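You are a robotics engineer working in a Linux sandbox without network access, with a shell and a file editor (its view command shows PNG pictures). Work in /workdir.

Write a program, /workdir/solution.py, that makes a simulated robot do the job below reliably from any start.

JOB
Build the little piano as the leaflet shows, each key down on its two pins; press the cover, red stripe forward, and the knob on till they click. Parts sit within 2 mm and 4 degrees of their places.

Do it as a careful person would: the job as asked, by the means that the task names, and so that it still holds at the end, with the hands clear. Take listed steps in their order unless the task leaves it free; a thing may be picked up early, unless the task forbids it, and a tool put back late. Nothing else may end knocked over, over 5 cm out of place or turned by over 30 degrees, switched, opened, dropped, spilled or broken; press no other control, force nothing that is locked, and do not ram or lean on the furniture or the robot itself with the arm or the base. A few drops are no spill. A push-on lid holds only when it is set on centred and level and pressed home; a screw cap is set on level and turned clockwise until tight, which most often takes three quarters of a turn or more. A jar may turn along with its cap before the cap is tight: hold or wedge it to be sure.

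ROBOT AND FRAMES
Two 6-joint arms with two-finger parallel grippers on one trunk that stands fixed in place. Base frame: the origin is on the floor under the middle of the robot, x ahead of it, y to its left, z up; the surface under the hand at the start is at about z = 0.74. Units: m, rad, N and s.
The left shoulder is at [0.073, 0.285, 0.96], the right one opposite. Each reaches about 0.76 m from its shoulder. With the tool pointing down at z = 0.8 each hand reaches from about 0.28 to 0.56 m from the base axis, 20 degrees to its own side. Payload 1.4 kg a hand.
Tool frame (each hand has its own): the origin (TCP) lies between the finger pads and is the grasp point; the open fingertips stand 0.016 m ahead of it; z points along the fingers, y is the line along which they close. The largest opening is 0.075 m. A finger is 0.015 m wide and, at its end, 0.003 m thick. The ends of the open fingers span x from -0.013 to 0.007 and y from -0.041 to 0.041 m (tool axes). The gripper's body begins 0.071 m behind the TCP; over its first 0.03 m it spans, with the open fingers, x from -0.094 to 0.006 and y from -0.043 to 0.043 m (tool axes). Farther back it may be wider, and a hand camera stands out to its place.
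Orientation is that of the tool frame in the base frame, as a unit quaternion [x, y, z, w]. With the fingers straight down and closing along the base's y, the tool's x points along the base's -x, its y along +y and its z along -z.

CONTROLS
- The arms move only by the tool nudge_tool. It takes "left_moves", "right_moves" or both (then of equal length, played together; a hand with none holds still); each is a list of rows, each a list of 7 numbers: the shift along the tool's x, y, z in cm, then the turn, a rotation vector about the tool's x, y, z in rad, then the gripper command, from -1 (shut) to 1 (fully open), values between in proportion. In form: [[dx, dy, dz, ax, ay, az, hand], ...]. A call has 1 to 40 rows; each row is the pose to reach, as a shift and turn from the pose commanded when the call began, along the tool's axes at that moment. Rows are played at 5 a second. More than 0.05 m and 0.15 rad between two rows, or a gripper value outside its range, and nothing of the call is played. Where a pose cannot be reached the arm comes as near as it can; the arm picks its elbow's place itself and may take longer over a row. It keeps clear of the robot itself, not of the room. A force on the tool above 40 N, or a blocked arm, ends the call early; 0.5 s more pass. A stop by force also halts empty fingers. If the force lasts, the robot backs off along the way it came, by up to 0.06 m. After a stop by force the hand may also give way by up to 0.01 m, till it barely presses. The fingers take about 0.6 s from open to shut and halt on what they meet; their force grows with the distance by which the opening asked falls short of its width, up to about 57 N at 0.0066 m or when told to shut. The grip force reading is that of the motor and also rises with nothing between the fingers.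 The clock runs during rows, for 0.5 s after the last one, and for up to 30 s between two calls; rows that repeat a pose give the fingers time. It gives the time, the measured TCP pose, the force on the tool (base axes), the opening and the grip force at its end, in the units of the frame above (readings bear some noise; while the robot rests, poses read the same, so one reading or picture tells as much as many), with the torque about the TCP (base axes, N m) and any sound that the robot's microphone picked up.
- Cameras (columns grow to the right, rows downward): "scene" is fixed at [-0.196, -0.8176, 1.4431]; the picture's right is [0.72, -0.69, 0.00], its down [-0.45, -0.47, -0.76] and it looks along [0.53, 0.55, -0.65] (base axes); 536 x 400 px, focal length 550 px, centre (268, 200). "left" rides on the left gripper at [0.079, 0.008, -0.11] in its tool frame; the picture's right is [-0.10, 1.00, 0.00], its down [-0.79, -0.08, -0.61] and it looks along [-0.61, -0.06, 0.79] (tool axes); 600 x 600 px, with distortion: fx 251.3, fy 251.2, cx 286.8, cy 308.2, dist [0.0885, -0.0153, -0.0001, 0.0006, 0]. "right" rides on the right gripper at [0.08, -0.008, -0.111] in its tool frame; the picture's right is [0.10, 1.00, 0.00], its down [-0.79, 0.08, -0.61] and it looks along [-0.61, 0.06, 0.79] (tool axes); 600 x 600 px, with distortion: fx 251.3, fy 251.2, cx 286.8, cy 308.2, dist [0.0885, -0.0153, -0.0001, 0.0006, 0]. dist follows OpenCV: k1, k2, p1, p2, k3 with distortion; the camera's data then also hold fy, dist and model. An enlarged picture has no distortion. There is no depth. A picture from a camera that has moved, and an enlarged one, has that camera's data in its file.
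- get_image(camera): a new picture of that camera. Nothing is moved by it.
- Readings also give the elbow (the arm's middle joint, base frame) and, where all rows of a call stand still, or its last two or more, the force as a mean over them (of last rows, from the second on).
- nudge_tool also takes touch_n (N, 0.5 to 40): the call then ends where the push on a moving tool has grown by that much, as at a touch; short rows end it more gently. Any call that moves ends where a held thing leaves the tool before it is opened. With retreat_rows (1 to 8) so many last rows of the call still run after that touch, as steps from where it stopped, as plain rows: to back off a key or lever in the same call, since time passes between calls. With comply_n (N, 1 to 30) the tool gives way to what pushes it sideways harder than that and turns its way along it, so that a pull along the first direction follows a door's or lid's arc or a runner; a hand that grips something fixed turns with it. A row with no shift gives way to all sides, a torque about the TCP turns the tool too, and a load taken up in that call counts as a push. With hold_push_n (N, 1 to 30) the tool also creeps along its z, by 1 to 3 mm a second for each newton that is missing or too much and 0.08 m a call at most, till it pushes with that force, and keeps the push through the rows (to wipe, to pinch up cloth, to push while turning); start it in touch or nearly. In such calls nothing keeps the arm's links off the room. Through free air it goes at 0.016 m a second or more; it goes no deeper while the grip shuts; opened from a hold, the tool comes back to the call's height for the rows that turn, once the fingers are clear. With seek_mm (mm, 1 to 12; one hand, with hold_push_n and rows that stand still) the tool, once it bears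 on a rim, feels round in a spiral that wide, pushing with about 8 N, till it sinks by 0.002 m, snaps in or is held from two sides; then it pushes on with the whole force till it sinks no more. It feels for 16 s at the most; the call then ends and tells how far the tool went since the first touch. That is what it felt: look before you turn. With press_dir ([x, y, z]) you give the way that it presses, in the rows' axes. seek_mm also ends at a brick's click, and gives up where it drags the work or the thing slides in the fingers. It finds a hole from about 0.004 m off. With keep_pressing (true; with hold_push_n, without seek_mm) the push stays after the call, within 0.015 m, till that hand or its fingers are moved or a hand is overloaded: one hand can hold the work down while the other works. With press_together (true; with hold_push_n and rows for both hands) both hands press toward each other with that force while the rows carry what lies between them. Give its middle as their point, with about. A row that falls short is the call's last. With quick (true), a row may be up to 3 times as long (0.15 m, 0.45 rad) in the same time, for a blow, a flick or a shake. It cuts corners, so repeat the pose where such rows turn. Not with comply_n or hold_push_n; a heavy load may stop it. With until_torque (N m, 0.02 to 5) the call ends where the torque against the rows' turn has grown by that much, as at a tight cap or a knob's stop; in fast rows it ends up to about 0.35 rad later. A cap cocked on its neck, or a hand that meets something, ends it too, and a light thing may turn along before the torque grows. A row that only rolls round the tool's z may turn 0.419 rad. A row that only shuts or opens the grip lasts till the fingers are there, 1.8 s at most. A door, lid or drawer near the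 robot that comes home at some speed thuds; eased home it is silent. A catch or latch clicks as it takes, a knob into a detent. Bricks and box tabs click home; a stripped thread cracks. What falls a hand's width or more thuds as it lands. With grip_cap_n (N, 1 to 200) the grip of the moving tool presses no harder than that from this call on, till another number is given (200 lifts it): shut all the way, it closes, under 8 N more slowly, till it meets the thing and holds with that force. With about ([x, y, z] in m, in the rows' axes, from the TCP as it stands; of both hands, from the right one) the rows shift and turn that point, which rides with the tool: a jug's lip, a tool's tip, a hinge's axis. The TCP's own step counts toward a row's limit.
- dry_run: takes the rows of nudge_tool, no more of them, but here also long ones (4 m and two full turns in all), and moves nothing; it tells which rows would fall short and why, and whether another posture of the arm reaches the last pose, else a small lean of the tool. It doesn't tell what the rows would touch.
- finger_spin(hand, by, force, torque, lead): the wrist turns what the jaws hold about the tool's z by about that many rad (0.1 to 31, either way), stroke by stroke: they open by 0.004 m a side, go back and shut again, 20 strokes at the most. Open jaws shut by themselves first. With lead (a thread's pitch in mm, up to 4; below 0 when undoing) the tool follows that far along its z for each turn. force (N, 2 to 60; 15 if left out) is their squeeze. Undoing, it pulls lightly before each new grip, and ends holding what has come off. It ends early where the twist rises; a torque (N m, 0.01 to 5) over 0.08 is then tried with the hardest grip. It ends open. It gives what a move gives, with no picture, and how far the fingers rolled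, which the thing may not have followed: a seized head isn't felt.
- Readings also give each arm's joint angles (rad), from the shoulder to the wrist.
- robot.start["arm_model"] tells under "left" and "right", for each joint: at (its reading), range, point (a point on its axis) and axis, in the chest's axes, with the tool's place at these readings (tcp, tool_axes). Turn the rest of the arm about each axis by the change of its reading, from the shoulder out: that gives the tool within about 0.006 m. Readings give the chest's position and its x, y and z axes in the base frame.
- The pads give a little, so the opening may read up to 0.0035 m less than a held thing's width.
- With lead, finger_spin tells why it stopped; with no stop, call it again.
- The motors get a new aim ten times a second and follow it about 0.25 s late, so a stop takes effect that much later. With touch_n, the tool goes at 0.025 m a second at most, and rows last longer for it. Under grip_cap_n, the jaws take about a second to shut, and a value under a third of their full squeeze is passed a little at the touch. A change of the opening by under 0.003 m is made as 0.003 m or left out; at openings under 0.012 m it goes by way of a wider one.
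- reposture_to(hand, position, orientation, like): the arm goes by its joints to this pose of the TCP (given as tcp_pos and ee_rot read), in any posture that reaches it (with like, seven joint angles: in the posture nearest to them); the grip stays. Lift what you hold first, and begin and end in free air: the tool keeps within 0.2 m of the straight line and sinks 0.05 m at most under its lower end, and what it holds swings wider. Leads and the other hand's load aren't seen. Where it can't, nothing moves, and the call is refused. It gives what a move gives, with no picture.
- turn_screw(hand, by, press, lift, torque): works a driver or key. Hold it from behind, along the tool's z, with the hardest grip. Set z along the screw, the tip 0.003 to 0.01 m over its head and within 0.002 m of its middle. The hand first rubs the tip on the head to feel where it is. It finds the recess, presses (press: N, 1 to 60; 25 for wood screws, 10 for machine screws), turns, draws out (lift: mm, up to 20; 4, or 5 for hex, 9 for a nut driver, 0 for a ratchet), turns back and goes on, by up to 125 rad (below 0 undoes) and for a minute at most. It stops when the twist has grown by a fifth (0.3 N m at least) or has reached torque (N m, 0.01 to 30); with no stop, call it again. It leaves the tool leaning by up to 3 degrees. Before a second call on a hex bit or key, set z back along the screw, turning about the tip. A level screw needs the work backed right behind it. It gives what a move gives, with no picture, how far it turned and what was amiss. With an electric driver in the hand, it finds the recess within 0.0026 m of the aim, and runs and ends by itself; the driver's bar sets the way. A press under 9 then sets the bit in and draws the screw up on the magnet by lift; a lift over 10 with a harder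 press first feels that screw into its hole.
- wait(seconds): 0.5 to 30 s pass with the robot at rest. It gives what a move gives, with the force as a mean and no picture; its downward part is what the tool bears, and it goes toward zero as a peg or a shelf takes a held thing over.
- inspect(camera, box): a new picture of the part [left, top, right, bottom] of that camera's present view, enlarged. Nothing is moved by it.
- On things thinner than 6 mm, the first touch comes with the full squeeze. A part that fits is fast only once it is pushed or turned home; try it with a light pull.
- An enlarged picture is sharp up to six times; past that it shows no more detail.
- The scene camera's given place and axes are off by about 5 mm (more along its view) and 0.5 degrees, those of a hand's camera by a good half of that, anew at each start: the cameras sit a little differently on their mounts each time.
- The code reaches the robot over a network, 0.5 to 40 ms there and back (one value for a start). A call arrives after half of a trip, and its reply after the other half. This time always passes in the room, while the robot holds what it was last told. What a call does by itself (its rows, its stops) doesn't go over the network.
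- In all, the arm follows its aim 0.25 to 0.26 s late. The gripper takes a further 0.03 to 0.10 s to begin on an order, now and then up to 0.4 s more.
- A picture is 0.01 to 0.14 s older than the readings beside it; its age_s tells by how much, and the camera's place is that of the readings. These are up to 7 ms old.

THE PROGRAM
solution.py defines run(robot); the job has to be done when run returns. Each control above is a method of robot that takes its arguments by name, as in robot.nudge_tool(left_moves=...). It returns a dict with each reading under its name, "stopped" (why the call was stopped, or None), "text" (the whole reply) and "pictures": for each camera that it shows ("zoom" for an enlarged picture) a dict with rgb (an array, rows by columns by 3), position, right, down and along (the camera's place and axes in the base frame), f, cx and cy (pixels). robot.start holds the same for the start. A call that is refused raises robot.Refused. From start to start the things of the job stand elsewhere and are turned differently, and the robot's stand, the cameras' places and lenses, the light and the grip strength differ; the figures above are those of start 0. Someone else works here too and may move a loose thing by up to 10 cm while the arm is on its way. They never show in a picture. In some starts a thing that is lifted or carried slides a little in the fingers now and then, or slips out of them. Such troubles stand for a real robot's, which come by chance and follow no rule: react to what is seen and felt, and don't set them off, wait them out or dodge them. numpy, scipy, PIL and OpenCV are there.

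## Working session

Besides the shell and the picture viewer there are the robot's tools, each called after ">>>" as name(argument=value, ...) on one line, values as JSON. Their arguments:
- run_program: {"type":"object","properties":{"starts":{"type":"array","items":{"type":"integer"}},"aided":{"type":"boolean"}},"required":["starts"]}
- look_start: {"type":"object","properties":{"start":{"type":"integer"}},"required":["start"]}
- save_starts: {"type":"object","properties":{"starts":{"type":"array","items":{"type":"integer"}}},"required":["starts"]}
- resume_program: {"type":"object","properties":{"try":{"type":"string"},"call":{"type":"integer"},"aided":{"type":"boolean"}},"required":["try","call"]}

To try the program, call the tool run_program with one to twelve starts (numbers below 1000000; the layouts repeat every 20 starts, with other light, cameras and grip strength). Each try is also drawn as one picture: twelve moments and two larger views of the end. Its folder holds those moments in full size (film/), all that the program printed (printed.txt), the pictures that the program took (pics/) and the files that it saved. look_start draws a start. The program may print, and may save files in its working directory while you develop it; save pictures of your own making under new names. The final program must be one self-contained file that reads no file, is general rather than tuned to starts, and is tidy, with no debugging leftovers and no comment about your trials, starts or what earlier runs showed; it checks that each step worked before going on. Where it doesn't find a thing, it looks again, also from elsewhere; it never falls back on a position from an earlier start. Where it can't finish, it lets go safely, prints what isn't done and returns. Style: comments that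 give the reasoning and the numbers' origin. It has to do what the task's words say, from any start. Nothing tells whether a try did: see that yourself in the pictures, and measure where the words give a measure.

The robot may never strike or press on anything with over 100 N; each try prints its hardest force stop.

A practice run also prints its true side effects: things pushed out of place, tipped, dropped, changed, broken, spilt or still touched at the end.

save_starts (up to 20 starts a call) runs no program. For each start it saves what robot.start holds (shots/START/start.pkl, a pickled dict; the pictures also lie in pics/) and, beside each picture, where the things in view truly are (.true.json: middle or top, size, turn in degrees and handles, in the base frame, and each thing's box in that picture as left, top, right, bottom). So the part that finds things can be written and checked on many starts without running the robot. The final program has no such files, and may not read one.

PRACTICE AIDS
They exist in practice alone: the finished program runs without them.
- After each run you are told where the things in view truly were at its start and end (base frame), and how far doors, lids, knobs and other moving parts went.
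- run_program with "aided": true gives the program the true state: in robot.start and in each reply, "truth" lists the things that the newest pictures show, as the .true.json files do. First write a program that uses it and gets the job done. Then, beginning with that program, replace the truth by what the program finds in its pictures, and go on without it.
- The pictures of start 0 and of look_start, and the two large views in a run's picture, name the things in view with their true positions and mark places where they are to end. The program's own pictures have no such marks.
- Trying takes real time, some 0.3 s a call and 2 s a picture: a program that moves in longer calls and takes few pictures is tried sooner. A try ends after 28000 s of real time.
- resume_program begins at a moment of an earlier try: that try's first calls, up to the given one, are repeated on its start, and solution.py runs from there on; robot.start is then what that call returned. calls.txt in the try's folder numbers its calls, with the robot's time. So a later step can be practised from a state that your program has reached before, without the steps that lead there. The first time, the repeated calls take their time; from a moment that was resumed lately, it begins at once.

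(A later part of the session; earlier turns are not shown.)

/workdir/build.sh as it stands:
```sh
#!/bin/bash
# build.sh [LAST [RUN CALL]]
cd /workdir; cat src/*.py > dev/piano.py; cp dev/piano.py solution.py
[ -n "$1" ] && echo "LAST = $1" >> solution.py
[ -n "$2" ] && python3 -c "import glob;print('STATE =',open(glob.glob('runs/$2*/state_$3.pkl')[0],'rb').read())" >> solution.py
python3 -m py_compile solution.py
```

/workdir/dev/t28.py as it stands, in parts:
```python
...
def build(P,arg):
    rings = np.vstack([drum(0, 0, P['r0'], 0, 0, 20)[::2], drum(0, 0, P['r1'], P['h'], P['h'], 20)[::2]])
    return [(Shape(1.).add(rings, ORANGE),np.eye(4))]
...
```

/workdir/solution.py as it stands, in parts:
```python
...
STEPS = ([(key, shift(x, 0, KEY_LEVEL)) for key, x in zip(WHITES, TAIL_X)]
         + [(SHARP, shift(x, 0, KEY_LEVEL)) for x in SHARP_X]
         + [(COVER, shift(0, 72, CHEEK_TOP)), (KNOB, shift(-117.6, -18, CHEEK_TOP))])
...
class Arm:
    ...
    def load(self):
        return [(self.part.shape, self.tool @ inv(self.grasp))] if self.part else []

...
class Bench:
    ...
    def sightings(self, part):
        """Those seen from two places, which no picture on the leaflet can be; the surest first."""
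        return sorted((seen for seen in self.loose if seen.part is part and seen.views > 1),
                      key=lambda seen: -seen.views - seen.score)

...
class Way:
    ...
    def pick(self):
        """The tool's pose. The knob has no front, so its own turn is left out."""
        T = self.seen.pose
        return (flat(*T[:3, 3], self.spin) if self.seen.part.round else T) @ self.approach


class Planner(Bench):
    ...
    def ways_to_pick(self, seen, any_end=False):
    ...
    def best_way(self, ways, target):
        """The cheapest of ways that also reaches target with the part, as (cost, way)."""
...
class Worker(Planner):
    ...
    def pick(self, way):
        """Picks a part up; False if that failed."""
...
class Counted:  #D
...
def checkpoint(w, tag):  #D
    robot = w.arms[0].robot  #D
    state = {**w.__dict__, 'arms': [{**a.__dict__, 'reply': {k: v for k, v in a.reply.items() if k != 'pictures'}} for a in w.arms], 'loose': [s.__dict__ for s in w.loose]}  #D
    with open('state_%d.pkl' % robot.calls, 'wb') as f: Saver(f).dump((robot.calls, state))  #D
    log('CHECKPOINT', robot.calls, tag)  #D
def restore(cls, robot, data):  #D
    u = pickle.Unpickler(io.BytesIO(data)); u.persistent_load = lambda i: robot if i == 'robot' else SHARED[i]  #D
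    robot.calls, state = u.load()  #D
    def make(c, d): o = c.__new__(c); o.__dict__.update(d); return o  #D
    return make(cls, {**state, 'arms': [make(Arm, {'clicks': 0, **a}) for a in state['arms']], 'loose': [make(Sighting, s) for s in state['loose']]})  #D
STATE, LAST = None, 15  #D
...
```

```bash
cd /workdir; cat src/h_plan.py; cat src/j_run.py src/y_dev.py src/z_run.py
```

```text
# ----------------------------------------------------------------------------------------
# Choosing grasps, and a place for the bed
# ----------------------------------------------------------------------------------------

FINGERTIP = 16.
HOVER = 55.                 # from this far above a grasp the camera sees the whole part
PITCHES = np.array([0, 10, -10, 20, -20, 28]) * DEG
SLANTS = np.array([0, 6, -6, 11, -11, 16, -16]) * DEG
REGRASP_COST = 4.
# Corners of the hand's bulk in the tool frame: fingers' backs, body and camera.
BULK = np.array([(x, side * y, z) for x, y, z in ((-60, 50, -60), (6, 50, -60), (-94, 43, -71), (105, 30, -100))
                 for side in (-1, 1)])


def grasp_pose(hold, heading, pitch, slant=0.):
    """The tool's pose with its fingertips at hold. Pitch leans it along heading, slant across."""
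    return flat(*hold, heading) @ turn(x=slant) @ turn(y=math.pi - pitch) @ shift(z=-FINGERTIP)


def grasp_on(part, backward, pitch, slant=0.):
    """The fingers close across the part, and the camera rides over one end of it.

    A key is put in with the camera over its front. The cover is held off its middle, which
    brings its near end into the picture.
    """
    heading = math.atan2(part.long_axis[1], part.long_axis[0]) + math.pi * backward
    hold = part.hold - (18 * part.long_axis * (-1) ** backward if part is COVER else 0)
    return grasp_pose(hold, heading, pitch, slant)


class Way:
    """A way to pick a part up."""

    def __init__(self, cost, arm, seen, backward, pitch, slant, spin):
        self.cost, self.arm, self.seen, self.spin = cost, arm, seen, spin
        self.grasp = grasp_on(seen.part, backward, pitch)
        self.approach = grasp_on(seen.part, backward, pitch, slant)
        self.kind = arm, backward, pitch
        self.note = '%s back%d pitch%d slant%d cost%.1f' % (arm.side, backward, round(pitch / DEG), round(slant / DEG), cost)  #D

    @property
    def pick(self):
        """The tool's pose. The knob has no front, so its own turn is left out."""
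        T = self.seen.pose
        return (flat(*T[:3, 3], self.spin) if self.seen.part.round else T) @ self.approach


class Planner(Bench):
    def strain(self, arm, T):
        """A cost for working at T and just above it; infinite if that is out of reach."""
        # The leaflet stands behind the farthest things, and leans back by a quarter of its height.
        bulk = apply(T, BULK)
        if (bulk[:, 0] > self.far + 0.25 * (bulk[:, 2] - LEVEL)).any():
            return math.inf
        margin = arm.margin(T)
        if margin > 0.1:
            margin = min(margin, arm.margin(shift(z=HOVER) @ T) + 0.1)
        return max(0., 0.8 - margin) ** 2 * 2 if margin > 0.1 else math.inf

    def ways_to_pick(self, seen, any_end=False):
        part, ways = seen.part, []
        for arm in self.arms:
            if np.linalg.norm((seen.middle - arm.base)[:2]) > 720:
                continue
            bearing = math.atan2(*(seen.middle - arm.base)[1::-1])
            for backward in (0, 1) if any_end or part is COVER else (0,):
                for pitch in PITCHES:
                    options = []
                    for slant in SLANTS:
                        way = Way((pitch / 0.3) ** 2 + (slant / 0.2) ** 2, arm, seen, backward, pitch, slant, bearing - 90 * DEG)
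                        if all(way.cost < other.cost for other in options):
                            way.cost += self.strain(arm, way.pick)
                            options.append(way)
                    ways += [way for way in sorted(options, key=lambda way: way.cost)[:1] if way.cost < math.inf]
        return sorted(ways, key=lambda way: way.cost)

    def best_way(self, ways, target):
        """The cheapest of ways that also reaches target with the part, as (cost, way)."""
        best = math.inf, None
        for way in ways:
            if way.cost >= best[0]:
                break
            cost = way.cost + self.strain(way.arm, target @ way.grasp)
            if cost < best[0]:
                best = cost, way
        return best

    def placeable(self, part, target):
        return any(self.strain(arm, target @ grasp_on(part, backward, pitch)) < math.inf
                   for pitch in PITCHES for arm in self.arms for backward in range(1 + (part is COVER)))

    def finger_room(self, seen):
        """The gap beside a part where it is gripped, up to 30 mm."""
        part, gaps = seen.part, [30.]
        across = np.abs(np.cross(part.long_axis, (0, 0, 1)))
        for other in self.loose:
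            if other is not seen and other.views > 1:
                points = apply(inv(seen.pose) @ other.pose, other.part.outline) - part.hold
                gaps += list(np.abs(points[np.abs(points @ part.long_axis) < 35] @ across) - part.width / 2)
        return min(gaps)

    def spots(self, seen):
        """Places on the trays' floors where a part could be set down, 18 mm clear of all else."""
        part = seen.part
        taken = cKDTree(np.vstack([other.outline for other in self.loose if other is not seen and other.views > 1]
                                  + [apply(self.bed, BED_OUTLINE)[:, :2]]))
        for floor in self.floors:
            xs, ys = (np.arange(low + 10, high, 25) for low, high in zip(floor.min_bound, floor.max_bound))
            for x, y, yaw in product(xs, ys, np.arange(1 if part.round else 12) * 30 * DEG):
                spot = Sighting(part, flat(x, y, LEVEL, yaw) @ shift(-part.middle[0], -part.middle[1]), 1.)
                points = spot.outline
                if ((points @ floor.equations[:, :2].T + floor.equations[:, 2]).max() < 5
                        and taken.query(points)[0].min() > 18):
                    yield spot

    def best_detour(self, seen, target):
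        """For a part that no grasp brings to target: a way to pick it up, and a spot from which one does."""
        ways, best = self.ways_to_pick(seen, any_end=True), (math.inf, None, None)
        for spot in self.spots(seen):
            cost, way = self.best_way(ways, spot.pose)
            cost += 0.002 * np.linalg.norm(spot.middle - seen.middle)
            if cost < best[0]:
                best = min(best, (cost + self.best_way(self.ways_to_pick(spot), target)[0], way, spot),
                           key=lambda option: option[0])
        return best[1:]

    def crowding(self, bed):
        """How far the bed at this pose would push into the trays, which end 20 mm beyond the parts."""
        points = apply(inv(bed), np.vstack([apply(seen.pose, seen.part.outline) for seen in self.loose if seen.views > 1]))
        gaps = np.maximum(BED.corners.min(0) - points, points - BED.corners.max(0))[:, :2].max(1)
        return max(0., 22 - gaps.min())

    def bed_costs(self, steps):
        """A function that tells how hard steps would be with the bed at a given pose."""
        spare = {part: self.sightings(part) for part, _ in steps}
        picks = [(part, seat, self.ways_to_pick(spare[part].pop(0))) for part, seat in steps]

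        def cost(bed):
            total = 0.
            for part, seat, ways in picks:
                direct = self.best_way(ways, bed @ seat)[0]
                total += direct if direct < math.inf else REGRASP_COST if self.placeable(part, bed @ seat) else 100
            return total
        return cost

    def best_bed_pose(self, cost):
        """Where to put the bed: facing the robot, and no nearer to the table's edge than things lie now."""
        middle = apply(self.bed, BED_MIDDLE)
        options = []
        for yaw in np.arange(-120, -59, 10) * DEG:
            nearest = self.near - apply(turn(z=yaw), BED.corners - BED_MIDDLE)[:, 0].min() + 10
            for x in np.arange(max(nearest, 280), max(nearest, middle[0]) + 20, 30):
                for y in middle[1] + np.array([0, -20, 20, -40, 40]):
                    T = flat(x, y, self.bed[2, 3], yaw) @ shift(*-BED_MIDDLE)
                    effort = 0.1 * self.crowding(T) + 0.003 * np.linalg.norm(middle[:2] - (x, y)) + (yaw + 90 * DEG) ** 2
                    options.append((effort, T))
        best = math.inf, None
        for effort, T in sorted(options, key=lambda option: option[0]):
            if effort < min(best[0], 4):
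                best = min(best, (effort + cost(T), T), key=lambda option: option[0])
        return best


def run(robot):
    worker = Worker(robot)
    try:
        worker.calibrate()
        worker.take_stock()
        worker.place_bed()
        for part, seat in STEPS:
            worker.add(part, seat)
        print("The piano is built.")
    except (Stuck, robot.Refused) as trouble:
        left = [part.name for part, _ in STEPS[len(worker.piano) - 1:]]
        print("Stopped: %s. Not put on: %s." % (trouble, ", ".join(left)))
    with suppress(robot.Refused):
        worker.withdraw()
import io, os  #D
class Counted:  #D
    def __init__(self, robot, calls=0): self.robot, self.calls = robot, calls  #D
    def __getattr__(self, name):  #D
        f = getattr(self.robot, name)  #D
        if name in ('start', 'Refused'): return f  #D
        def call(**k): self.calls += 1; return f(**k)  #D
        return call  #D
SHARED = [BED, *WHITES, SHARP, COVER, KNOB] + [p.shape for p in (*WHITES, SHARP, COVER, KNOB)]  #D
class Saver(pickle.Pickler):  #D
    def persistent_id(self, o): return 'robot' if isinstance(o, Counted) else next((i for i, s in enumerate(SHARED) if s is o), None)  #D
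def checkpoint(w, tag):  #D
    robot = w.arms[0].robot  #D
    state = {**w.__dict__, 'arms': [{**a.__dict__, 'reply': {k: v for k, v in a.reply.items() if k != 'pictures'}} for a in w.arms], 'loose': [s.__dict__ for s in w.loose]}  #D
    with open('state_%d.pkl' % robot.calls, 'wb') as f: Saver(f).dump((robot.calls, state))  #D
    log('CHECKPOINT', robot.calls, tag)  #D
def restore(cls, robot, data):  #D
    u = pickle.Unpickler(io.BytesIO(data)); u.persistent_load = lambda i: robot if i == 'robot' else SHARED[i]  #D
    robot.calls, state = u.load()  #D
    def make(c, d): o = c.__new__(c); o.__dict__.update(d); return o  #D
    return make(cls, {**state, 'arms': [make(Arm, {'clicks': 0, **a}) for a in state['arms']], 'loose': [make(Sighting, s) for s in state['loose']]})  #D
STATE, LAST = None, 15  #D
def run(robot):
    robot = Counted(robot)
    worker = restore(Worker, robot, STATE) if STATE else Worker(robot)
    try:
        try:
            if worker.bed is None:
                worker.calibrate()
                worker.take_stock()
                checkpoint(worker, 'stock')
            if len(worker.piano) == 1:
                worker.place_bed()
            for part, seat in STEPS[len(worker.piano) - 1:LAST]:
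                checkpoint(worker, part.name)
                worker.add(part, seat)
            print('built')
        except Stuck as e:
            print(e, len(worker.piano) - 1)
            log('STUCK', e)
        worker.withdraw()
    finally:
        pickle.dump(KEPT, open('kept.pkl', 'wb'))
```

```bash
cd /workdir; cat src/i_work.py
```

```text
# ----------------------------------------------------------------------------------------
# Handling
# ----------------------------------------------------------------------------------------

TIP = np.array([[0, 0, FINGERTIP]])
TIP_CORNERS = np.array([(x, 0, z) for x, z in ((6, 16), (-4.4, 16), (-11.7, 8.7))])
PRESS = 28.                 # N; push fits need up to 30, and the arm presses a little harder than told
# The bed is dragged by a cheek, between the pins: hold, width, cost.
HANDLES = [((-117.4, 14, 20), 44.8, 0.), ((101.4, 14, 20), 12.8, 1.)]


def squared(grasp, part):
    """The grasp once the pads have drawn the part to their middle and set it square."""
    y = np.cross(part.long_axis, (0, 0, 1))
    y *= np.sign(y @ grasp[:3, 1])
    z = unit(grasp[:3, 2] - y * (y @ grasp[:3, 2]))
    return pose(np.array([np.cross(y, z), y, z]).T, grasp[:3, 3] - y * (y @ grasp[:3, 3]))


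def hole_errors(part, T):
    """Where each hole is, from where it belongs; T is the part's pose from its seat."""
    return apply(T, part.holes) - part.holes


class Worker(Planner):
    # -- the bed

    def track_bed(self, view, others=(), pictures=None):
        """Measures the bed from nearby; False if it is not where it was."""
        pivot = apply(inv(self.bed), view.arm.tool[:3, 3]) * [1, 1, 0] + [0, 0, KEY_LEVEL]
        for spread, reaches in (([3, 3, 2, .008, .008, .015], (8, 5, 3, 2)), ([12, 12, 3, .01, .01, .06], (20, *WIDE))):
            fit = view.fit(self.piano, self.bed, spread, others, reaches, pivot=pivot, pictures=pictures)
            log('   bed', fit.shares * 100, brief(inv(self.bed) @ fit.pose))  #D
            keep('bed', view, pictures or [view.picture], len(self.piano), self.bed, fit.pose, fit.score, view.arm.part and view.arm.part.name, view.arm.grasp)  #D
            if fit.score > FAIR:
                self.bed = fit.pose
                return True
        return False

    def bed_path(self, goal):
        """Poses that lead the bed to goal. It is turned where its corners (154 mm out) have room."""
        start, end = apply(self.bed, BED_MIDDLE), apply(goal, BED_MIDDLE)
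        yaw = yaw_of(self.bed)
        angle = wrap(yaw_of(goal) - yaw)
        stops = [(*start, yaw), (*end, yaw + angle)]
        if abs(angle) > 15 * DEG:
            y = np.concatenate([seen.outline[:, 1] for seen in self.loose])
            right, left = y[y < start[1]].max(initial=-1e3) + 180, y[y > start[1]].min(initial=1e3) - 180
            hub = max(end[0], self.near + 135), np.clip(end[1], right, left) if right < left else (left + right) / 2, end[2]
            stops[1:1] = [(*hub, yaw), (*hub, yaw + angle)]
        path = []
        for a, b in zip(np.array(stops), np.array(stops[1:])):
            count = math.ceil(max(np.linalg.norm(b[:2] - a[:2]) / 10, abs(b[3] - a[3]) / 0.07, 1))
            path += [flat(*a + (b - a) * (i + 1) / count) @ shift(*-BED_MIDDLE) for i in range(count)]
        return path

    def best_stroke(self, path):
        """The arm and grasp that carry the bed farthest along path, with the width there and that part of path."""
        options = []
        for arm, (hold, width, cost), heading, pitch in product(self.arms, HANDLES, (90 * DEG, -90 * DEG), PITCHES[:5]):
            grasp = grasp_pose(hold, heading, pitch)
            clear = takewhile(lambda T: arm.clearance(T @ grasp) > 15, [self.bed] + path)
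            strains = list(takewhile(math.isfinite, (self.strain(arm, T @ grasp) for T in clear)))
            if len(strains) > 1:
                cost += (pitch / 0.3) ** 2 + np.mean(strains) + (len(strains) <= len(path)) * (12 - 8 * len(strains) / len(path))
                options.append((cost, arm, grasp, width, path[:len(strains) - 1]))
        return min(options, key=lambda option: option[0])[1:] if options else None

    def drag_bed(self, goal):
        """One stroke toward goal. The bed slides on its feet; it is not lifted."""
        stroke = self.best_stroke(self.bed_path(goal))
        if not stroke:
            return
        arm, grasp, width, path = stroke
        log('stroke', arm.side, width, brief(grasp), len(path), len(self.bed_path(goal)))  #D
        self.go(arm, shift(z=HOVER) @ self.bed @ grasp)
        arm.jaws(width + 18)
        before = self.bed
        if not self.track_bed(View(arm)) or np.linalg.norm(untwist(inv(before) @ self.bed)[:3]) > 15:
            return
        arm.settle(shift(z=20) @ self.bed @ grasp, TIP, (3, 4), 3)
        arm.glide(self.bed @ grasp, 4.)
        arm.jaws(0)
        if abs(arm.width - width + 1.5) < 4:
            grasp = inv(self.bed) @ arm.tool
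            goals = [arm.joints(T @ grasp) for T in path]
            arm.play(goals + goals[-1:])
            for _ in range(0 if arm.halted else 3):     # the soft arm trails under the bed's friction
                lag = goals[-1] - arm.q
                log('   lag', lag * 1e3, arm.reply[arm.side + '_wrist_force'])  #D
                arm.play([arm.solve(arm.command)[0] + 0.7 * np.clip(lag, -0.05, 0.05)] * 3)
            arm.play([arm.q] * 3)
            moved = arm.tool @ inv(grasp)
            self.bed = flat(*moved[:2, 3], self.bed[2, 3], yaw_of(moved))
        arm.jaws(width + 14)
        arm.glide(shift(z=30) @ arm.tool, 6.)
        self.rise(arm, CLEAR_HEIGHT)

    def place_bed(self):
        """Turns the bed to face the robot, where both arms reach it well."""
        cost = self.bed_costs(STEPS)
        for _ in range(6):
            least, goal = self.best_bed_pose(cost)
            log('bed at', brief(self.bed), cost(self.bed), 'goal', brief(goal), least)  #D
            if cost(self.bed) < least + 1.5:
                break
            self.drag_bed(goal)
            self.seek_bed()

    # -- picking up

    def see_again(self, way):
        """Looks at the part that the hand hovers over. False if it no longer lies as it did."""
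        seen, view = way.seen, View(way.arm)
        again = view.examine(seen.part, seen.pose, self.obstacles, (0, -6, 6))
        log('   again', again.score, again.lead, brief(inv(seen.pose) @ again.pose), again.pose[2, 3])  #D
        if again.score < GOOD:
            seen.views = 0
            return False
        same_way = seen.part.round or again.pose[:3, 1] @ seen.pose[:3, 1] > 0
        if not same_way and again.lead < seen.lead / 2:
            again.pose, same_way = reversed_pose(seen.part, again.pose), True
        seen.pose, seen.lead = again.pose, max(seen.lead, again.lead)
        return same_way

    def see_closer(self, way):
        """A last look from just above the part, which takes out what the arm erred on its way down."""
        seen, view = way.seen, View(way.arm)
        pictures = [view.close_up(apply(seen.pose, seen.part.shape.corners))]
        starts = view.likely_slips(pictures[0], seen.pose, SHARP.middle, 0.01)[:1] if seen.part is SHARP else [np.eye(4)]
        spread = np.r_[1.5 + 2.5 * seen.part.long_axis[:2], 1.5, .005, .005, 1e-3 if seen.part.round else .01]
        fit = view.fit(seen.part.body, seen.pose, spread, self.obstacles, WIDE[1:] if seen.part in WHITES else NARROW, starts, seen.part.middle, pictures)
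        log('   closer', fit.score, brief(inv(seen.pose) @ fit.pose))  #D
        keep('closer', view, pictures, seen.part.name, seen.pose, fit.pose, fit.score)  #D
        if fit.score > FAIR:
            seen.pose = fit.pose
        return fit.shares.max() > GOOD      # its sides are still where they were

    def let_go(self, arm, room):
        """Opens the fingers by room and lifts them off the part."""
        width, arm.part = arm.part.width, None
        arm.jaws(width + room)
        arm.glide(shift(z=30) @ arm.tool, 4.)

    def pick(self, way):
        """Picks a part up; False if that failed."""
        arm, seen, part = way.arm, way.seen, way.seen.part
        room = np.clip(self.finger_room(seen) - 6, 7, 20)       # a finger is up to 6 mm thick there
        log('pick', part.name, way.note, 'room', room)  #D
        self.go(arm, shift(z=HOVER) @ way.pick)
        arm.jaws(part.width + room)
        if not self.see_again(way):
            return False
        arm.settle(shift(z=part.high[2] - part.hold[2] + 5) @ way.pick, TIP, (room / 6, 4), 4)
        if not self.see_closer(way):
            return False
        arm.glide(way.pick, 3.)
        for tolerance in (1.6, 2.3):
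            error = (apply(arm.tool, TIP) - apply(way.pick, TIP))[0]
            log('   at pick', error)  #D
            if abs(error[2]) < tolerance:
                break
            arm.glide(shift(z=8) @ way.pick, 3.)
            arm.glide(shift(z=-np.clip(error[2] / 3, -1, 1)) @ way.pick, 2.)
        grasp = squared(inv(way.pick @ inv(way.approach)) @ arm.tool, part)
        arm.jaws(0)
        arm.part, arm.grasp = part, grasp
        log('   width', arm.width, brief(grasp))  #D
        if not -5 < arm.width - part.width < 2.5:
            self.let_go(arm, room)
            return False
        self.loose.remove(seen)
        arm.glide(shift(z=25) @ arm.tool, 4.)
        return True

    def fit_held(self, view, pictures):
        """Measures how the part sits in the fingers. It can slide along them and swing between them."""
        arm, part = view.arm, view.arm.part
        guess, pivot = arm.tool @ inv(arm.grasp), apply(arm.grasp, (0, 0, 10))
        along, across = part.long_axis, np.abs(np.cross(part.long_axis, (0, 0, 1)))

        def spread(slide, sink, swing):
            return np.r_[0.6 + slide * along + (0, 0, sink), ((0.01 + swing * across)[:2]), 1e-3 if part.round else 0.01]

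        if part is SHARP:
            fit = max((view.fit(part.body, guess, spread(6, 1, 0.05), (), (3, 2, 2), [start], pivot, pictures[1:])
                       for start in view.likely_slips(pictures[1], guess, pivot, 0.45)[:4]), key=lambda fit: fit.support.prod())
        else:
            fit = view.fit(part.body, guess, spread(1.5, 0.5, 0.007), self.obstacles, WIDE[1:], pivot=pivot, pictures=pictures)
            log('   held', fit.shares * 100, fit.support, brief(inv(guess) @ fit.pose))  #D
            if fit.score < 0.65:
                starts = [shift(*pivot) @ turn(*angle * across) @ shift(*slide * along - pivot)
                          for angle in (0, 0.1, -0.1, 0.2, -0.2, 0.35, -0.35) for slide in (0, 6, -6)]
                moved = view.fit(part.body, guess, spread(8, 3, 0.2), self.obstacles, WIDE[1:], starts, pivot, pictures)
                fit = moved if moved.score > fit.score + 0.05 else fit
        log('   hold', fit.shares * 100, fit.support, brief(inv(guess) @ fit.pose))  #D
        keep('held', view, pictures, part.name, guess, fit.pose, fit.score)  #D
        if fit.score > FAIR:
            arm.grasp = inv(fit.pose) @ arm.tool
        return fit.score > FAIR

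    def set_down(self, arm, spot):
        """Lays the held part down on spot. False if something is in the way there."""
        T = spot.pose @ arm.grasp
        log('set down', brief(spot.pose))  #D
        self.go(arm, shift(z=HOVER) @ T)
        arm.settle(shift(z=20) @ T, TIP, (3, 4), 2)
        arm.glide(shift(z=-1) @ T)
        if arm.tool[2, 3] > T[2, 3] + 6:
            self.rise(arm, CLEAR_HEIGHT)
            return False
        lying = arm.tool @ inv(arm.grasp)
        spot.pose, spot.views = flat(*lying[:2, 3], LEVEL, yaw_of(lying)), 2
        self.loose.append(spot)
        self.let_go(arm, 12)
        return True

    def put_aside(self, arm):
        """Lays the held part down on the nearest free spot within reach."""
        held = Sighting(arm.part, arm.tool @ inv(arm.grasp), 1.)
        spots = sorted(self.spots(held), key=lambda spot: self.strain(arm, spot.pose @ arm.grasp)
                       + 0.002 * np.linalg.norm(spot.middle - held.middle))
        for spot in spots[:40:10]:
            if self.strain(arm, spot.pose @ arm.grasp) < math.inf and self.set_down(arm, spot):
                return
        raise Stuck("there is no room to lay the %s down" % arm.part.name)

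    # -- putting in

    def over(self, arm, seat, height):
        """The tool's pose that holds its part height above seat."""
        return self.bed @ seat @ shift(z=height) @ arm.grasp

    def hover(self, arm, seat):
        """Where the held part is looked at. A sharp shows best against the white of E and F."""
        height = HOVER - 10
        if arm.part is SHARP:
            eye = apply(arm.grasp, arm.mount[:3, 3])
            front = SHARP.low[1] + (SHARP.low[1] - eye[1]) * (height - KEY_HEIGHT) / eye[2]
            T = self.over(arm, shift(-PITCH, -54 - front, KEY_LEVEL), height)
            if arm.margin(T) > 0:
                return T
        return self.over(arm, seat, height)

    def measure(self, arm, seat, refit=True):
        """The held part's hole errors, with it and the bed seen in the same pictures.

        None if either is not seen.
        """
        view, corners = View(arm), arm.part.shape.corners
        pictures = [view.picture, view.close_up(apply(arm.tool @ inv(arm.grasp), corners[corners[:, 1] > -45]))]
        if not self.track_bed(view, arm.load, pictures):
            self.rise(arm, CLEAR_HEIGHT)
            self.seek_bed()
            return None
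        if refit and not self.fit_held(view, pictures):
            return None
        errors = hole_errors(arm.part, inv(self.bed @ seat) @ arm.tool @ inv(arm.grasp))
        log('  holes', errors.ravel())  #D
        return errors

    def line_up(self, arm, seat):
        """Brings the holes right over their pins, whose points catch within about 1.5 mm."""
        part = arm.part
        height = part.pins.max() + 4
        for n in range(8):
            arm.settle(self.over(arm, seat, height), apply(inv(arm.grasp), part.holes), (0.5 if n else 2.5, 1.5), 4)
            errors = self.measure(arm, seat, part is not SHARP)
            if errors is None:
                return False
            if np.linalg.norm(errors[:, :2], axis=1).max() < 0.7 + 0.07 * n and np.abs(errors[:, 2] - height).max() < 2.5:
                return True
        return False

    def lower(self, arm, seat):
        """Slides the part down its pins as far as the fingers have room. True if it is on all of them."""
        part = arm.part
        height = max(0., part.beside + 0.7 - seat[2, 3] - apply(arm.grasp, TIP_CORNERS)[:, 2].min())
        arm.glide(self.over(arm, seat, height))
        log('   glide', height, hole_errors(part, inv(self.bed @ seat) @ arm.tool @ inv(arm.grasp)).ravel(), arm.reply[arm.side + '_wrist_force'])  #D
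        errors = self.measure(arm, seat, part is not SHARP)
        if errors is None:
            return False
        # A pin that is not yet well inside its hole has to be right under it.
        allowed = np.where(errors[:, 2] < part.pins - 3, 2.5, 1.2)
        return (errors[:, 2] < height + 4.5).all() and (np.linalg.norm(errors[:, :2], axis=1) < allowed).all()

    def insert(self, arm, seat):
        """Brings the held part onto its pins. If it catches, it is tried again a little to the side."""
        for dx, dy in ((0, 0), (0, 0), (0, 1.2), (0, -1.2), (0.8, 0), (-0.8, 0)):
            aim = seat @ shift(dx, dy)
            if min(arm.margin(self.over(arm, seat, height)) for height in (0, 40)) < 0:
                return False
            self.go(arm, self.hover(arm, seat))
            if self.measure(arm, seat) is not None and self.line_up(arm, aim):
                if self.lower(arm, aim):
                    return True
                arm.glide(shift(z=25) @ arm.tool, 3.)
        return False

    # -- making sure

    def feel(self, arm, part, seat, grasp, point, force=0.):
        """How high a point of a part's top stands above its place, felt with shut fingertips.

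        They are aimed 6 mm too low, which makes some 4 N; with force they then press that hard.
        """
        T = self.bed @ seat @ pose(grasp[:3, :3], (*point[:2], part.high[2])) @ shift(z=-FINGERTIP)
        arm.jaws(0)
        if np.linalg.norm((apply(arm.tool, TIP) - apply(T, TIP))[0, :2]) > 4:
            self.go(arm, shift(z=35) @ T)
            arm.settle(shift(z=20) @ T, TIP, (2, 3), 3)
        lowest = apply(T, TIP_CORNERS)[:, 2].min() - apply(T, TIP)[0, 2]
        arm.glide(shift(z=-6 - lowest) @ T, 3.)
        if force:
            arm.press(force)
        height = apply(inv(self.bed @ seat) @ arm.tool, TIP_CORNERS)[:, 2].min() - part.high[2]
        log('  felt', height, arm.clicks, arm.reply[arm.side + '_wrist_force'])  #D
        arm.glide(shift(z=25) @ arm.tool, 6.)
        return height

    def seat_part(self, arm, seat):
        """Lets go of the part that is on its pins and sees it home.

        None if it is home, else how high it has stayed above its seat.
        """
        part, grasp = arm.part, arm.grasp
        if part not in (COVER, KNOB):
            self.let_go(arm, 7)
            height = self.feel(arm, part, seat, grasp, (0, apply(grasp, TIP)[0, 1]))
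            return None if abs(height) < 2.5 else height        # on a pin's point it stands 5 mm or more higher
        arm.clicks = 0
        arm.press(PRESS)
        log('  pressed', arm.clicks, hole_errors(part, inv(self.bed @ seat) @ arm.tool @ inv(grasp)).ravel())  #D
        self.let_go(arm, 7)
        for point in [*part.holes * 0.8, part.hold]:
            if not arm.clicks:
                height = self.feel(arm, part, seat, grasp, point, PRESS + 2)
        return None if arm.clicks else height

    def take_back(self, arm, part, grasp, T):
        """Grips a part that has stayed on top of its pins, at about T, and lifts it off."""
        arm.jaws(part.width + 9)
        arm.settle(shift(z=25) @ T @ grasp, TIP, (1.5, 3), 3)
        arm.glide(T @ grasp, 3.)
        arm.part, arm.grasp = part, squared(inv(T) @ arm.tool, part)
        arm.jaws(0)
        arm.glide(shift(z=30) @ arm.tool, 3.)

    def put_in(self, arm, seat):
        """Puts the held part in its seat; failing that, it is laid aside."""
        part = arm.part
        for _ in range(3):
            if not self.insert(arm, seat):
                break
            grasp = arm.grasp
            height = self.seat_part(arm, seat)
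            if height is None:
                return True
            self.take_back(arm, part, grasp, self.bed @ seat @ shift(z=max(height, 0)))
        self.put_aside(arm)
        return False

    def add(self, part, seat):
        """One step of the leaflet."""
        for _ in range(8):
            if not self.sightings(part) and not self.seek([part], [seen.middle[:2] for seen in self.loose if seen.part is part]):
                raise Stuck("the %s is not to be found" % part.name)
            target, spot = self.bed @ seat, None
            way = min((self.best_way(self.ways_to_pick(seen), target) for seen in self.sightings(part)),
                      key=lambda option: option[0])[1]
            if way is None:
                way, spot = self.best_detour(self.sightings(part)[0], target)
            if way is None:
                raise Stuck("the %s cannot be brought to its place" % part.name)
            arm = way.arm
            try:
                if not self.pick(way):
                    continue
                if spot:
                    if not self.set_down(arm, spot):
                        self.put_aside(arm)
                elif self.put_in(arm, seat):
                    self.piano.append((part.shape, seat))
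                    return
            except Slipped:
                log('SLIPPED', brief(arm.tool))  #D
                lost = Sighting(part, arm.tool @ inv(arm.grasp), 0.)
                lost.views, arm.part = 0, None
                self.loose.append(lost)
                arm.jaws(FULL_OPENING)
        raise Stuck("the %s would not go in" % part.name)

    def withdraw(self):
        """Lays down whatever is still held, and takes both hands away from the work."""
        for arm in self.arms:
            if arm.part:
                with suppress(Stuck, Slipped):
                    self.put_aside(arm)
                arm.part = None
            arm.jaws(max(arm.width, 30))
            self.park(arm)
```

```bash
cd /workdir; grep -n "CHECKPOINT" runs/031_start26/log.txt runs/031_start32/log.txt; ls runs/031_start26 runs/031_start26/pics | head -40; cat dev/dv.py; cat dev/t40.py; ls shots | head -50
```

```text
runs/031_start26/log.txt:23: 173 CHECKPOINT 100 stock
runs/031_start26/log.txt:25: 173 CHECKPOINT 100 C
runs/031_start26/log.txt:55: 213 CHECKPOINT 132 D
runs/031_start26/log.txt:82: 246 CHECKPOINT 161 E
runs/031_start26/log.txt:113: 292 CHECKPOINT 204 F
runs/031_start32/log.txt:22: 195 CHECKPOINT 116 stock
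runs/031_start32/log.txt:31: 216 CHECKPOINT 135 C
runs/031_start32/log.txt:53: 245 CHECKPOINT 161 D
runs/031_start26:
calls.txt
film
film.png
kept.pkl
log.txt
pics
printed.txt
solution.py
state_100.pkl
state_132.pkl
state_161.pkl
state_204.pkl

runs/031_start26/pics:
000_left.json
000_left.png
000_right.json
000_right.png
000_scene.json
000_scene.png
003_right.json
003_right.png
007_left.json
007_left.png
008_zoom.json
008_zoom.png
011_left.json
011_left.png
012_zoom.json
012_zoom.png
014_left.json
014_left.png
015_zoom.json
015_zoom.png
018_left.json
018_left.png
019_zoom.json
019_zoom.png
022_left.json
from piano import *
import pickle,glob,json,time,sys
from PIL import Image
np.set_printoptions(precision=2,suppress=True,linewidth=200)
def show(T): v=untwist(T); return np.r_[v[:3],np.degrees(v[3:])]
def rect(p,T,xr,yr,res=0.2,grid=10,gamma=1):
    X,Y=np.meshgrid(np.arange(xr[0],xr[1],res),np.arange(yr[1],yr[0],-res))
    uv=p.pixels(apply(T,np.stack([X,Y,X*0],-1))).astype(np.float32)
    im=np.clip(cv2.remap(p.rgb,uv[...,0],uv[...,1],cv2.INTER_CUBIC),0,255); im=(255*(im/255.)**gamma).astype(np.uint8)
    if grid:
        for x in np.arange(np.ceil(xr[0]/grid),xr[1]/grid)*grid:
            u=int(round((x-xr[0])/res)); im[::4,u:u+1]=(255,255,255); cv2.putText(im,'%g'%x,(u-10,10),0,0.36,(255,255,0),1)
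        for y in np.arange(np.ceil(yr[0]/grid),yr[1]/grid)*grid:
            v=int(round((yr[1]-y)/res)); im[v:v+1,::4]=(255,255,255); cv2.putText(im,'%g'%y,(0,v+3),0,0.36,(255,255,0),1)
    return im
def mont(ims,cols=3,size=None,out='/workdir/view/a.png'):
    if size: ims=[cv2.resize(i,(size,int(size*i.shape[0]/i.shape[1])),interpolation=cv2.INTER_AREA) for i in ims]
    H=max(i.shape[0] for i in ims);W=max(i.shape[1] for i in ims); m=np.zeros((H*((len(ims)+cols-1)//cols),W*min(cols,len(ims)),3),np.uint8)
    for k,i in enumerate(ims): m[k//cols*H:k//cols*H+i.shape[0],k%cols*W:k%cols*W+i.shape[1]]=i
    Image.fromarray(m).save(out)
def logs(pat='/workdir/runs/01[56]_*'):
    for d in sorted(glob.glob(pat)):
        start,log,tr=pickle.load(open(d+'/log.pkl','rb')); yield d.split('/')[-1],type('R',(),dict(start=start)),log,tr
def loadpic(path):
    p=json.load(open(path[:-4]+'.json')); p['rgb']=np.array(Image.open(path).convert('RGB')); P=Picture(p)
    U,_,V=np.linalg.svd(np.array([p['right'],p['down'],p['along']]).T); P.T=pose(U@V,np.array(p['position'])*1000); return P
def draw(p,m,scale=1,gamma=1):
    im=cv2.resize((255*(p.rgb/255)**gamma).astype(np.uint8),None,fx=scale,fy=scale,interpolation=cv2.INTER_CUBIC)
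    if not m.expected: return im
    off=np.full(len(m.at),9.); off[m.found]=m.offsets
    for u,o in zip((m.at+.5)*scale-.5,off):
        cv2.circle(im,(int(u[0]*16),int(u[1]*16)),18,(0,255,0) if abs(o)<1 else (255,255,0) if o<9 else (255,0,255),-1,cv2.LINE_AA,4)
    return im
def truth_pose(t,origin=(0,0,0)):
    return flat(t['centre'][0]*1000,t['centre'][1]*1000,t['foot_top_z'][0]*1000,np.radians(t['yaw']))@shift(*origin)
from scipy.spatial import cKDTree
def edges_of(body):
    return np.vstack([np.hstack([apply(P,s.edges[:,:3]),s.edges[:,9:],np.abs(s.edges[:,3:6]@P[:3,:3].T)]) for s,P in body])
def ba(build,P,free,obs,reaches,sig=3.,verbose=True):
    """obs: dict(items=[(pic,arg)],pose,guess,spread,pivot,others(arg,T)). build(P,arg)->body"""
    P0=dict(P); P=dict(P)
    for reach in reaches:
        cache={}
        def get(arg):
            if arg not in cache:
                b=build(P,arg); E=edges_of(b); D=[]
                for k in free:
                    E2=edges_of(build({**P,k:P[k]+1e-3},arg)); d,j=cKDTree(E2).query(E); D.append(np.where(d[:,None]<0.02,(E2[j]-E)[:,:4]/1e-3,0))
                cache[arg]=b,np.stack(D,-1) if D else np.zeros((len(E),4,0))
            return cache[arg]
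        data=[]
        for o in obs:
            c=shift(*o.get('pivot',(0,0,0))); A=[];B=[];r=[]; o['ms']=[]
            for p,arg in o['items']:
                b,D=get(arg); m=EdgeMatch(p,[(s,inv(c)@T) for s,T in b],o['pose']@c,o['others'](arg,o['pose']) if 'others' in o else [],reach); o['ms'].append(m)
                A.append(m.rows); r.append(m.offsets); B.append(np.einsum('ni,nik->nk',m.rows[:,:3],D[m.index,:3])+np.linalg.norm(m.rows[:,:3],axis=1)[:,None]*D[m.index,3])
            pr=np.diag(1/np.array(o['spread'],float)**2)
            data.append([np.vstack(A),np.vstack(B),np.concatenate(r),pr,pr@untwist(inv(o['pose']@c)@o['guess']@c),np.zeros(6),c])
        dq=np.zeros(len(free))
        for scale in np.geomspace(reach,max(0.5,reach/5),5):
            H=np.eye(len(free))/sig**2; g=np.array([P0[k]-P[k] for k in free])/sig**2; back=[]
            for A,B,r,pr,pull,mv,c in data:
                w=1/(1+((r-A@mv-B@dq)/scale)**2)**2/max(1,reach/3)**2/2; I=np.linalg.inv(A.T@(A*w[:,None])+pr); K=B.T@(A*w[:,None]); u=I@(A.T@(w*r)+pull)
                H+=B.T@(B*w[:,None])-K@I@K.T; g+=B.T@(w*r)-K@u; back.append((u,I@K.T))
            dq=np.linalg.solve(H,g) if len(free) else dq
            for d,(u,V) in zip(data,back): d[5]=u-V@dq
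        res=[]
        for o,(A,B,r,pr,pull,mv,c) in zip(obs,data):
            o['pose']=o['pose']@c@twist(mv)@inv(c); e=r-A@mv-B@dq; res.append(e); o['score']=(np.abs(e)<1).sum()/(sum(m.expected for m in o['ms'])+1)
        for k,x in zip(free,dq): P[k]+=x
        if verbose: print(reach,'n',sum(map(len,res)),'med',np.median(np.abs(np.concatenate(res))).round(3),'score',np.mean([o['score'] for o in obs]).round(2))
    if len(free): print(', '.join('%s=%.2f(%.2f)'%(k,P[k],s) for k,s in zip(free,np.sqrt(np.diag(np.linalg.inv(H))))))
    return P
def kept(run):
    out=[]
    for tag,cam,mount,width,ps,*a in pickle.load(open(glob.glob('/workdir/runs/%s*/kept.pkl'%run)[0],'rb')):
        if tag=='tau': continue
        P=[]
        for d in ps:
            p=Picture.__new__(Picture); p.__dict__.update(d); p.rgb=cv2.imdecode(d['rgb'],1).astype(np.float32); P.append(p)
        v=View.__new__(View); v.camera=cam; v.mount=mount; v.width=width; v.picture=P[0]; v.hand=[(s,inv(mount)@T) for s,T in gripper(width)]
        yield (tag,v,P,*a)
PARTS={p.name:p for p,_ in STEPS}
def state(run,call):
    return restore(Worker,Counted(None),open(glob.glob('/workdir/runs/%s*/state_%d.pkl'%(run,call))[0],'rb').read())
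from dv import *
ims=[]
for run,name in (('031_start26','F'),('031_start32','D')):
  K=list(kept(run))
  i=next(i for i,k in enumerate(K) if k[0]=='closer' and k[3]==name)
  for k in K[i-1:i+2]: ims.append((255*(k[2][-1 if k[0]!='bed' else 0].rgb/255)**.7).astype(np.uint8))
mont(ims,3,520)
0
1
10
11
12
13
14
15
16
17
18
19
2
3
4
5
6
7
8
9
```

```bash
cd /workdir/dev; python3 t40.py; sed -n 113,135p ../runs/031_start26/log.txt | cut -c1-260; sed -n 53,72p ../runs/031_start32/log.txt | cut -c1-260
```

```text
 292 CHECKPOINT 204 F
 292 pick F left back0 pitch0 slant0 cost0.0 room 18.28
 297    again 0.93 1.00 [-2.9  0.8 -2.2  0.3  0.2  0.3] 742.78
 297    land [0.1 0.3 0.3] [-1.3 -6.2 -2.7  0.5  1.9 -4.3]
 300    closer 0.93 [ 0.8 -1.7 -0.6  0.1 -0.1 -0.4]
 301    at pick [-2.1 -1.5 -1.3]
 301    width 11.30 [   0.     3.3   24.2  127.3 -127.3    0. ]
 316    bed [0. 0.] [ 4.1  0.2 -0.1  0.   0.   0.3]
 316    bed [2.1 2.5] [ 3.3 14.6  0.7 -0.   0.  -0.9]
 362 PLAY left stopped in row 17 (left hand): the held thing left the tool; the commanded pose is now the measured one None 0.00 ['t: 313.2', "left joints allow a turn about the tool's z of: [3.142, -1.047]", 'stopped in row 17 (left hand): the held thing left
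 363 SLIPPED [246.2 -61.6 851.9   4.9 178.3   1.5]
 377 survey [237.6 -65.9] {}
 384 survey [237.6 -65.9] {'roll': 1.2, 'distance': 320.0}
 393 survey [237.6 -65.9] {'roll': -1.2, 'distance': 320.0} F63/100
 409 survey [340.5  66. ] {'roll': -1.2, 'distance': 280.0} G68/100
 419 survey [ 320.  -430.3] {'distance': 300.0} top C92/100
 425 survey [ 480.  -430.3] {'distance': 300.0}
 433 survey [320.  169.7] {'distance': 300.0}
 438 survey [480.  169.7] {'distance': 300.0}
 448 survey [ 320.  -130.3] {'distance': 300.0}
 455 survey [ 480.  -130.3] {'distance': 300.0}
 463 survey [ 320.  -580.3] {'distance': 300.0}
 467 survey [ 480.  -580.3] {'distance': 300.0}
 245 CHECKPOINT 161 D
 245 pick D left back0 pitch0 slant0 cost0.0 room 20.00
 250    again 0.93 1.00 [ 1.3 -1.2 -1.2  1.1 -0.4  0.8] 741.14
 251    land [ 1.4 -0.3  2.7] [ 4.2 -2.2 -1.1  1.5 -4.3  7.1]
 253    closer 0.87 [ 0.4 -2.2 -0.1 -0.  -0.  -0.2]
 254    at pick [0.1 1.  2.1]
 255    at pick [1.1 1.7 1.3]
 256    width 12.30 [   0.     6.7   22.3 -127.2  127.2    0.1]
 272    bed [0.7 3.1] [ 0.2 -3.8 -2.  -0.1 -0.2  0.6]
 272    bed [0.9 4.2] [ 8.1  0.9 -2.5 -0.1 -0.2  2.9]
 316    bed [50.3 10.3] [ 1.5 -0.6  0.3  0.2 -0.2 -0.4]
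 316    bed [22.4 40.3] [ 2.4 -3.8  8.1 -0.2 -0.9  3.2]
 340 PLAY left stopped in row 13 (left hand): the held thing left the tool; the commanded pose is now the measured one thud 0.00 ['t: 252.4', "left joints allow a turn about the tool's z of: [2.967, -1.222]", 'heard: thud', 'stopped in row 13 (left hand): the 
 341 SLIPPED [ 317.3  102.7  885.6   24.8 -177.9   -0.7]
 344 survey [305.5  99.5] {} D79/100
 347 survey [357.  185.5] {'distance': 280.0} D88/100
 347 pick D left back0 pitch0 slant0 cost0.0 room 7.00
 351    again 0.75 1.00 [-0.4 -2.5  1.1 -0.2 -0.9  0.3] 743.86
 352    land [-1.   1.1 -0.8] [ 0.9 -5.4  0.7 -1.7  0.5  1.1]
 352    land [-0.3 -0.4 -0.4] [ 1.2 -4.4 -2.1  1.6  1.2  2.2]
```

View /workdir/view/a.png

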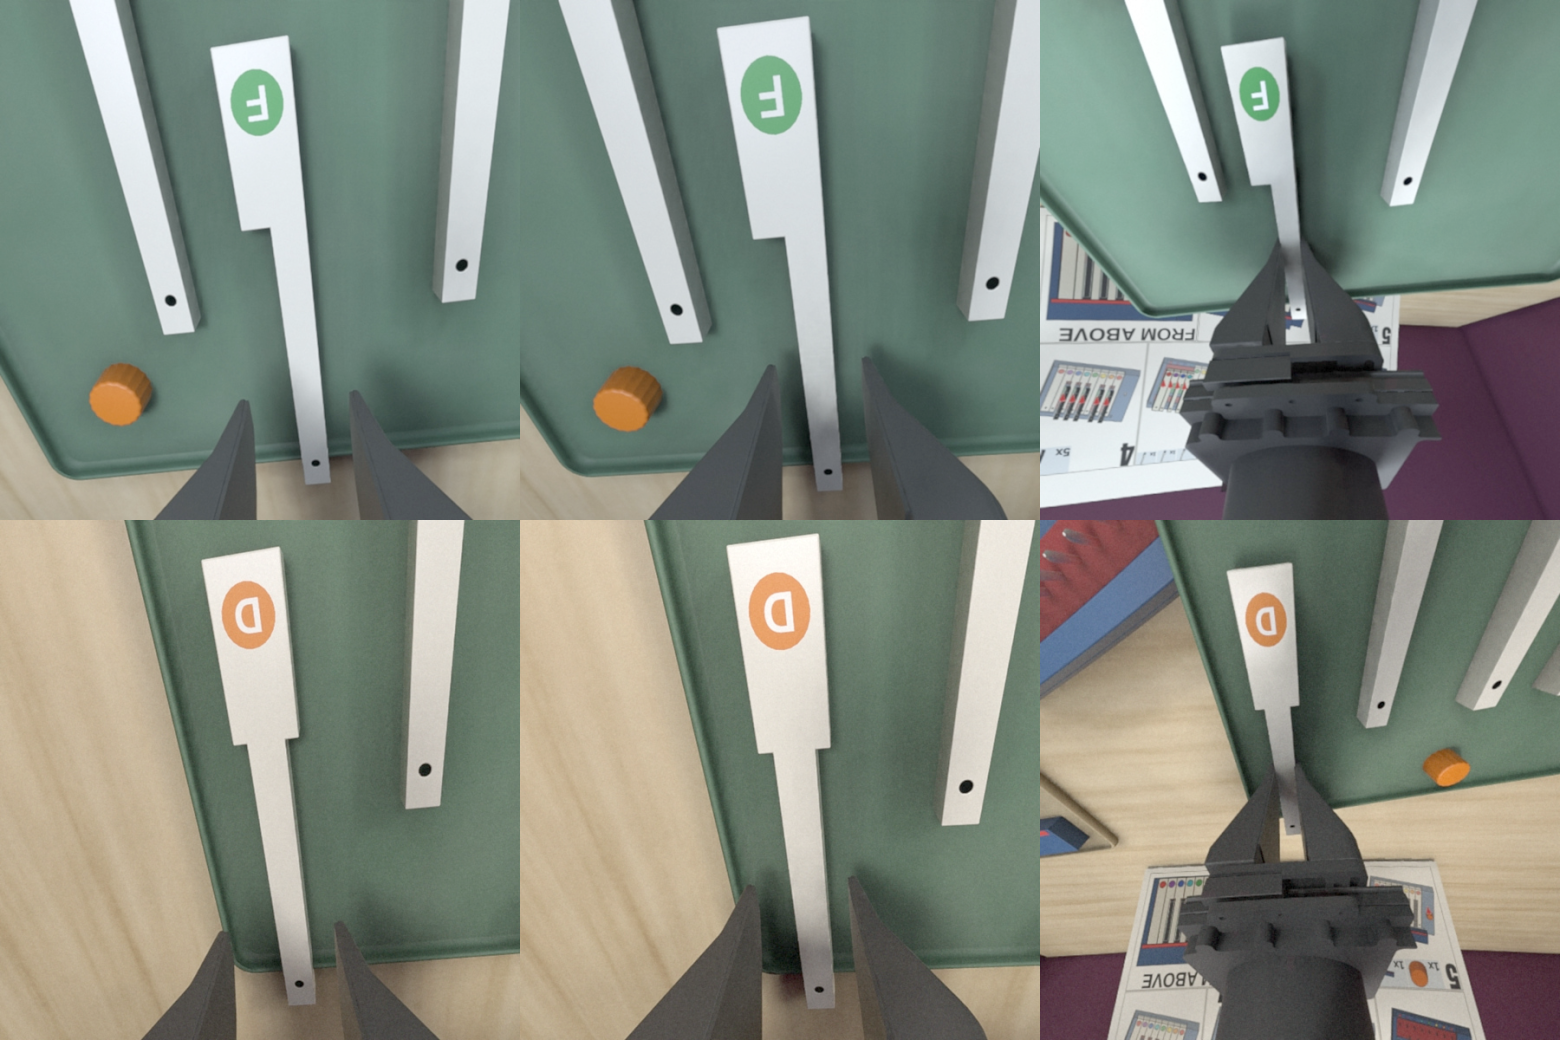

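```bash
cd /workdir; python3 - <<'E'
import json
for s in (6,12):
    import glob
    f=sorted(glob.glob('shots/%d/pics/*scene.true.json'%s))[0]
    for t in json.load(open(f)):
        if 'tray' in json.dumps(t) and 'tray' in t.get('name','') : print(s,t)
E
cat > exp.sh <<'E'
#!/bin/bash
# exp.sh FILE RUN CALL : dev build + experiment file
cd /workdir; ./build.sh 15 $2 $3; cat $1 >> solution.py; python3 -m py_compile solution.py
E
chmod +x exp.sh
cat > dev/x1.py <<'E'

def run(robot):
    robot = Counted(robot)
    w = restore(Worker, robot, STATE)
    part, seat = STEPS[len(w.piano) - 1]
    way = w.best_way(w.ways_to_pick(w.sightings(part)[0]), w.bed @ seat)[1]
    class Done(Exception): pass
    arm = way.arm
    glide = arm.glide
    def g(T, step=2.):
        if arm.part:
            del arm.glide
            checkpoint(w, 'gripped'); print(robot.calls); raise Done
        glide(T, step)
    arm.glide = g
    with suppress(Done):
        w.pick(way)
E
./exp.sh dev/x1.py 031_start26 204
```

```text
(no output)
```

>>> resume_program(try="031_start26", call=204)

```text
start 26: the program ran to its end; ended at 286 s after 10 calls; force stops 0; side effects: kbd key f is still touched; picture: runs/032_start26/film.png
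truly, at the start (base frame, m): key bed middle [0.335, 0.064, 0.765], turned -84.0 degrees; c note key middle [0.274, 0.35, 0.752], turned -4.0 degrees; sharp key middle [0.385, -0.138, 0.758], turned 73.0 degrees; d note key middle [0.482, 0.34, 0.752], turned -2.0 degrees; sharp key middle [0.362, -0.194, 0.758], turned -91.0 degrees; e note key middle [0.222, 0.352, 0.752], turned -2.0 degrees; f note key middle [0.394, 0.427, 0.753], turned -3.0 degrees; sharp key middle [0.381, -0.245, 0.758], turned -92.0 degrees; g note key middle [0.326, 0.347, 0.752], turned -3.0 degrees; sharp key middle [0.362, -0.286, 0.758], turned -92.0 degrees; a note key middle [0.43, 0.342, 0.752], turned -4.0 degrees; sharp key middle [0.362, -0.332, 0.758], turned -89.0 degrees; b note key middle [0.215, -0.22, 0.752], turned 179.0 degrees; top c note key middle [0.271, -0.272, 0.752], turned 180.0 degrees; key cover middle [0.475, -0.24, 0.754], turned -90.0 degrees; volume knob middle [0.474, 0.45, 0.753], turned 73.0 degrees
truly, at the end (base frame, m): key bed middle [0.335, 0.064, 0.765], turned -84.0 degrees; sharp key middle [0.385, -0.138, 0.758], turned 73.0 degrees; sharp key middle [0.362, -0.194, 0.758], turned -91.0 degrees; e note key middle [0.327, 0.082, 0.767], turned -83.0 degrees; f note key middle [0.394, 0.427, 0.753], turned -3.0 degrees; sharp key middle [0.381, -0.245, 0.758], turned -92.0 degrees; g note key middle [0.326, 0.347, 0.752], turned -3.0 degrees; sharp key middle [0.362, -0.286, 0.758], turned -92.0 degrees; a note key middle [0.43, 0.342, 0.752], turned -4.0 degrees; sharp key middle [0.362, -0.332, 0.758], turned -89.0 degrees; b note key middle [0.215, -0.22, 0.752], turned 179.0 degrees; top c note key middle [0.271, -0.272, 0.752], turned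 180.0 degrees; key cover middle [0.475, -0.24, 0.754], turned -90.0 degrees; volume knob middle [0.474, 0.45, 0.753], turned 73.0 degrees; green key tray middle [0.353, 0.368, 0.746], turned -93.0 degrees; beige key tray middle [0.348, -0.24, 0.746], turned -90.0 degrees
214
```

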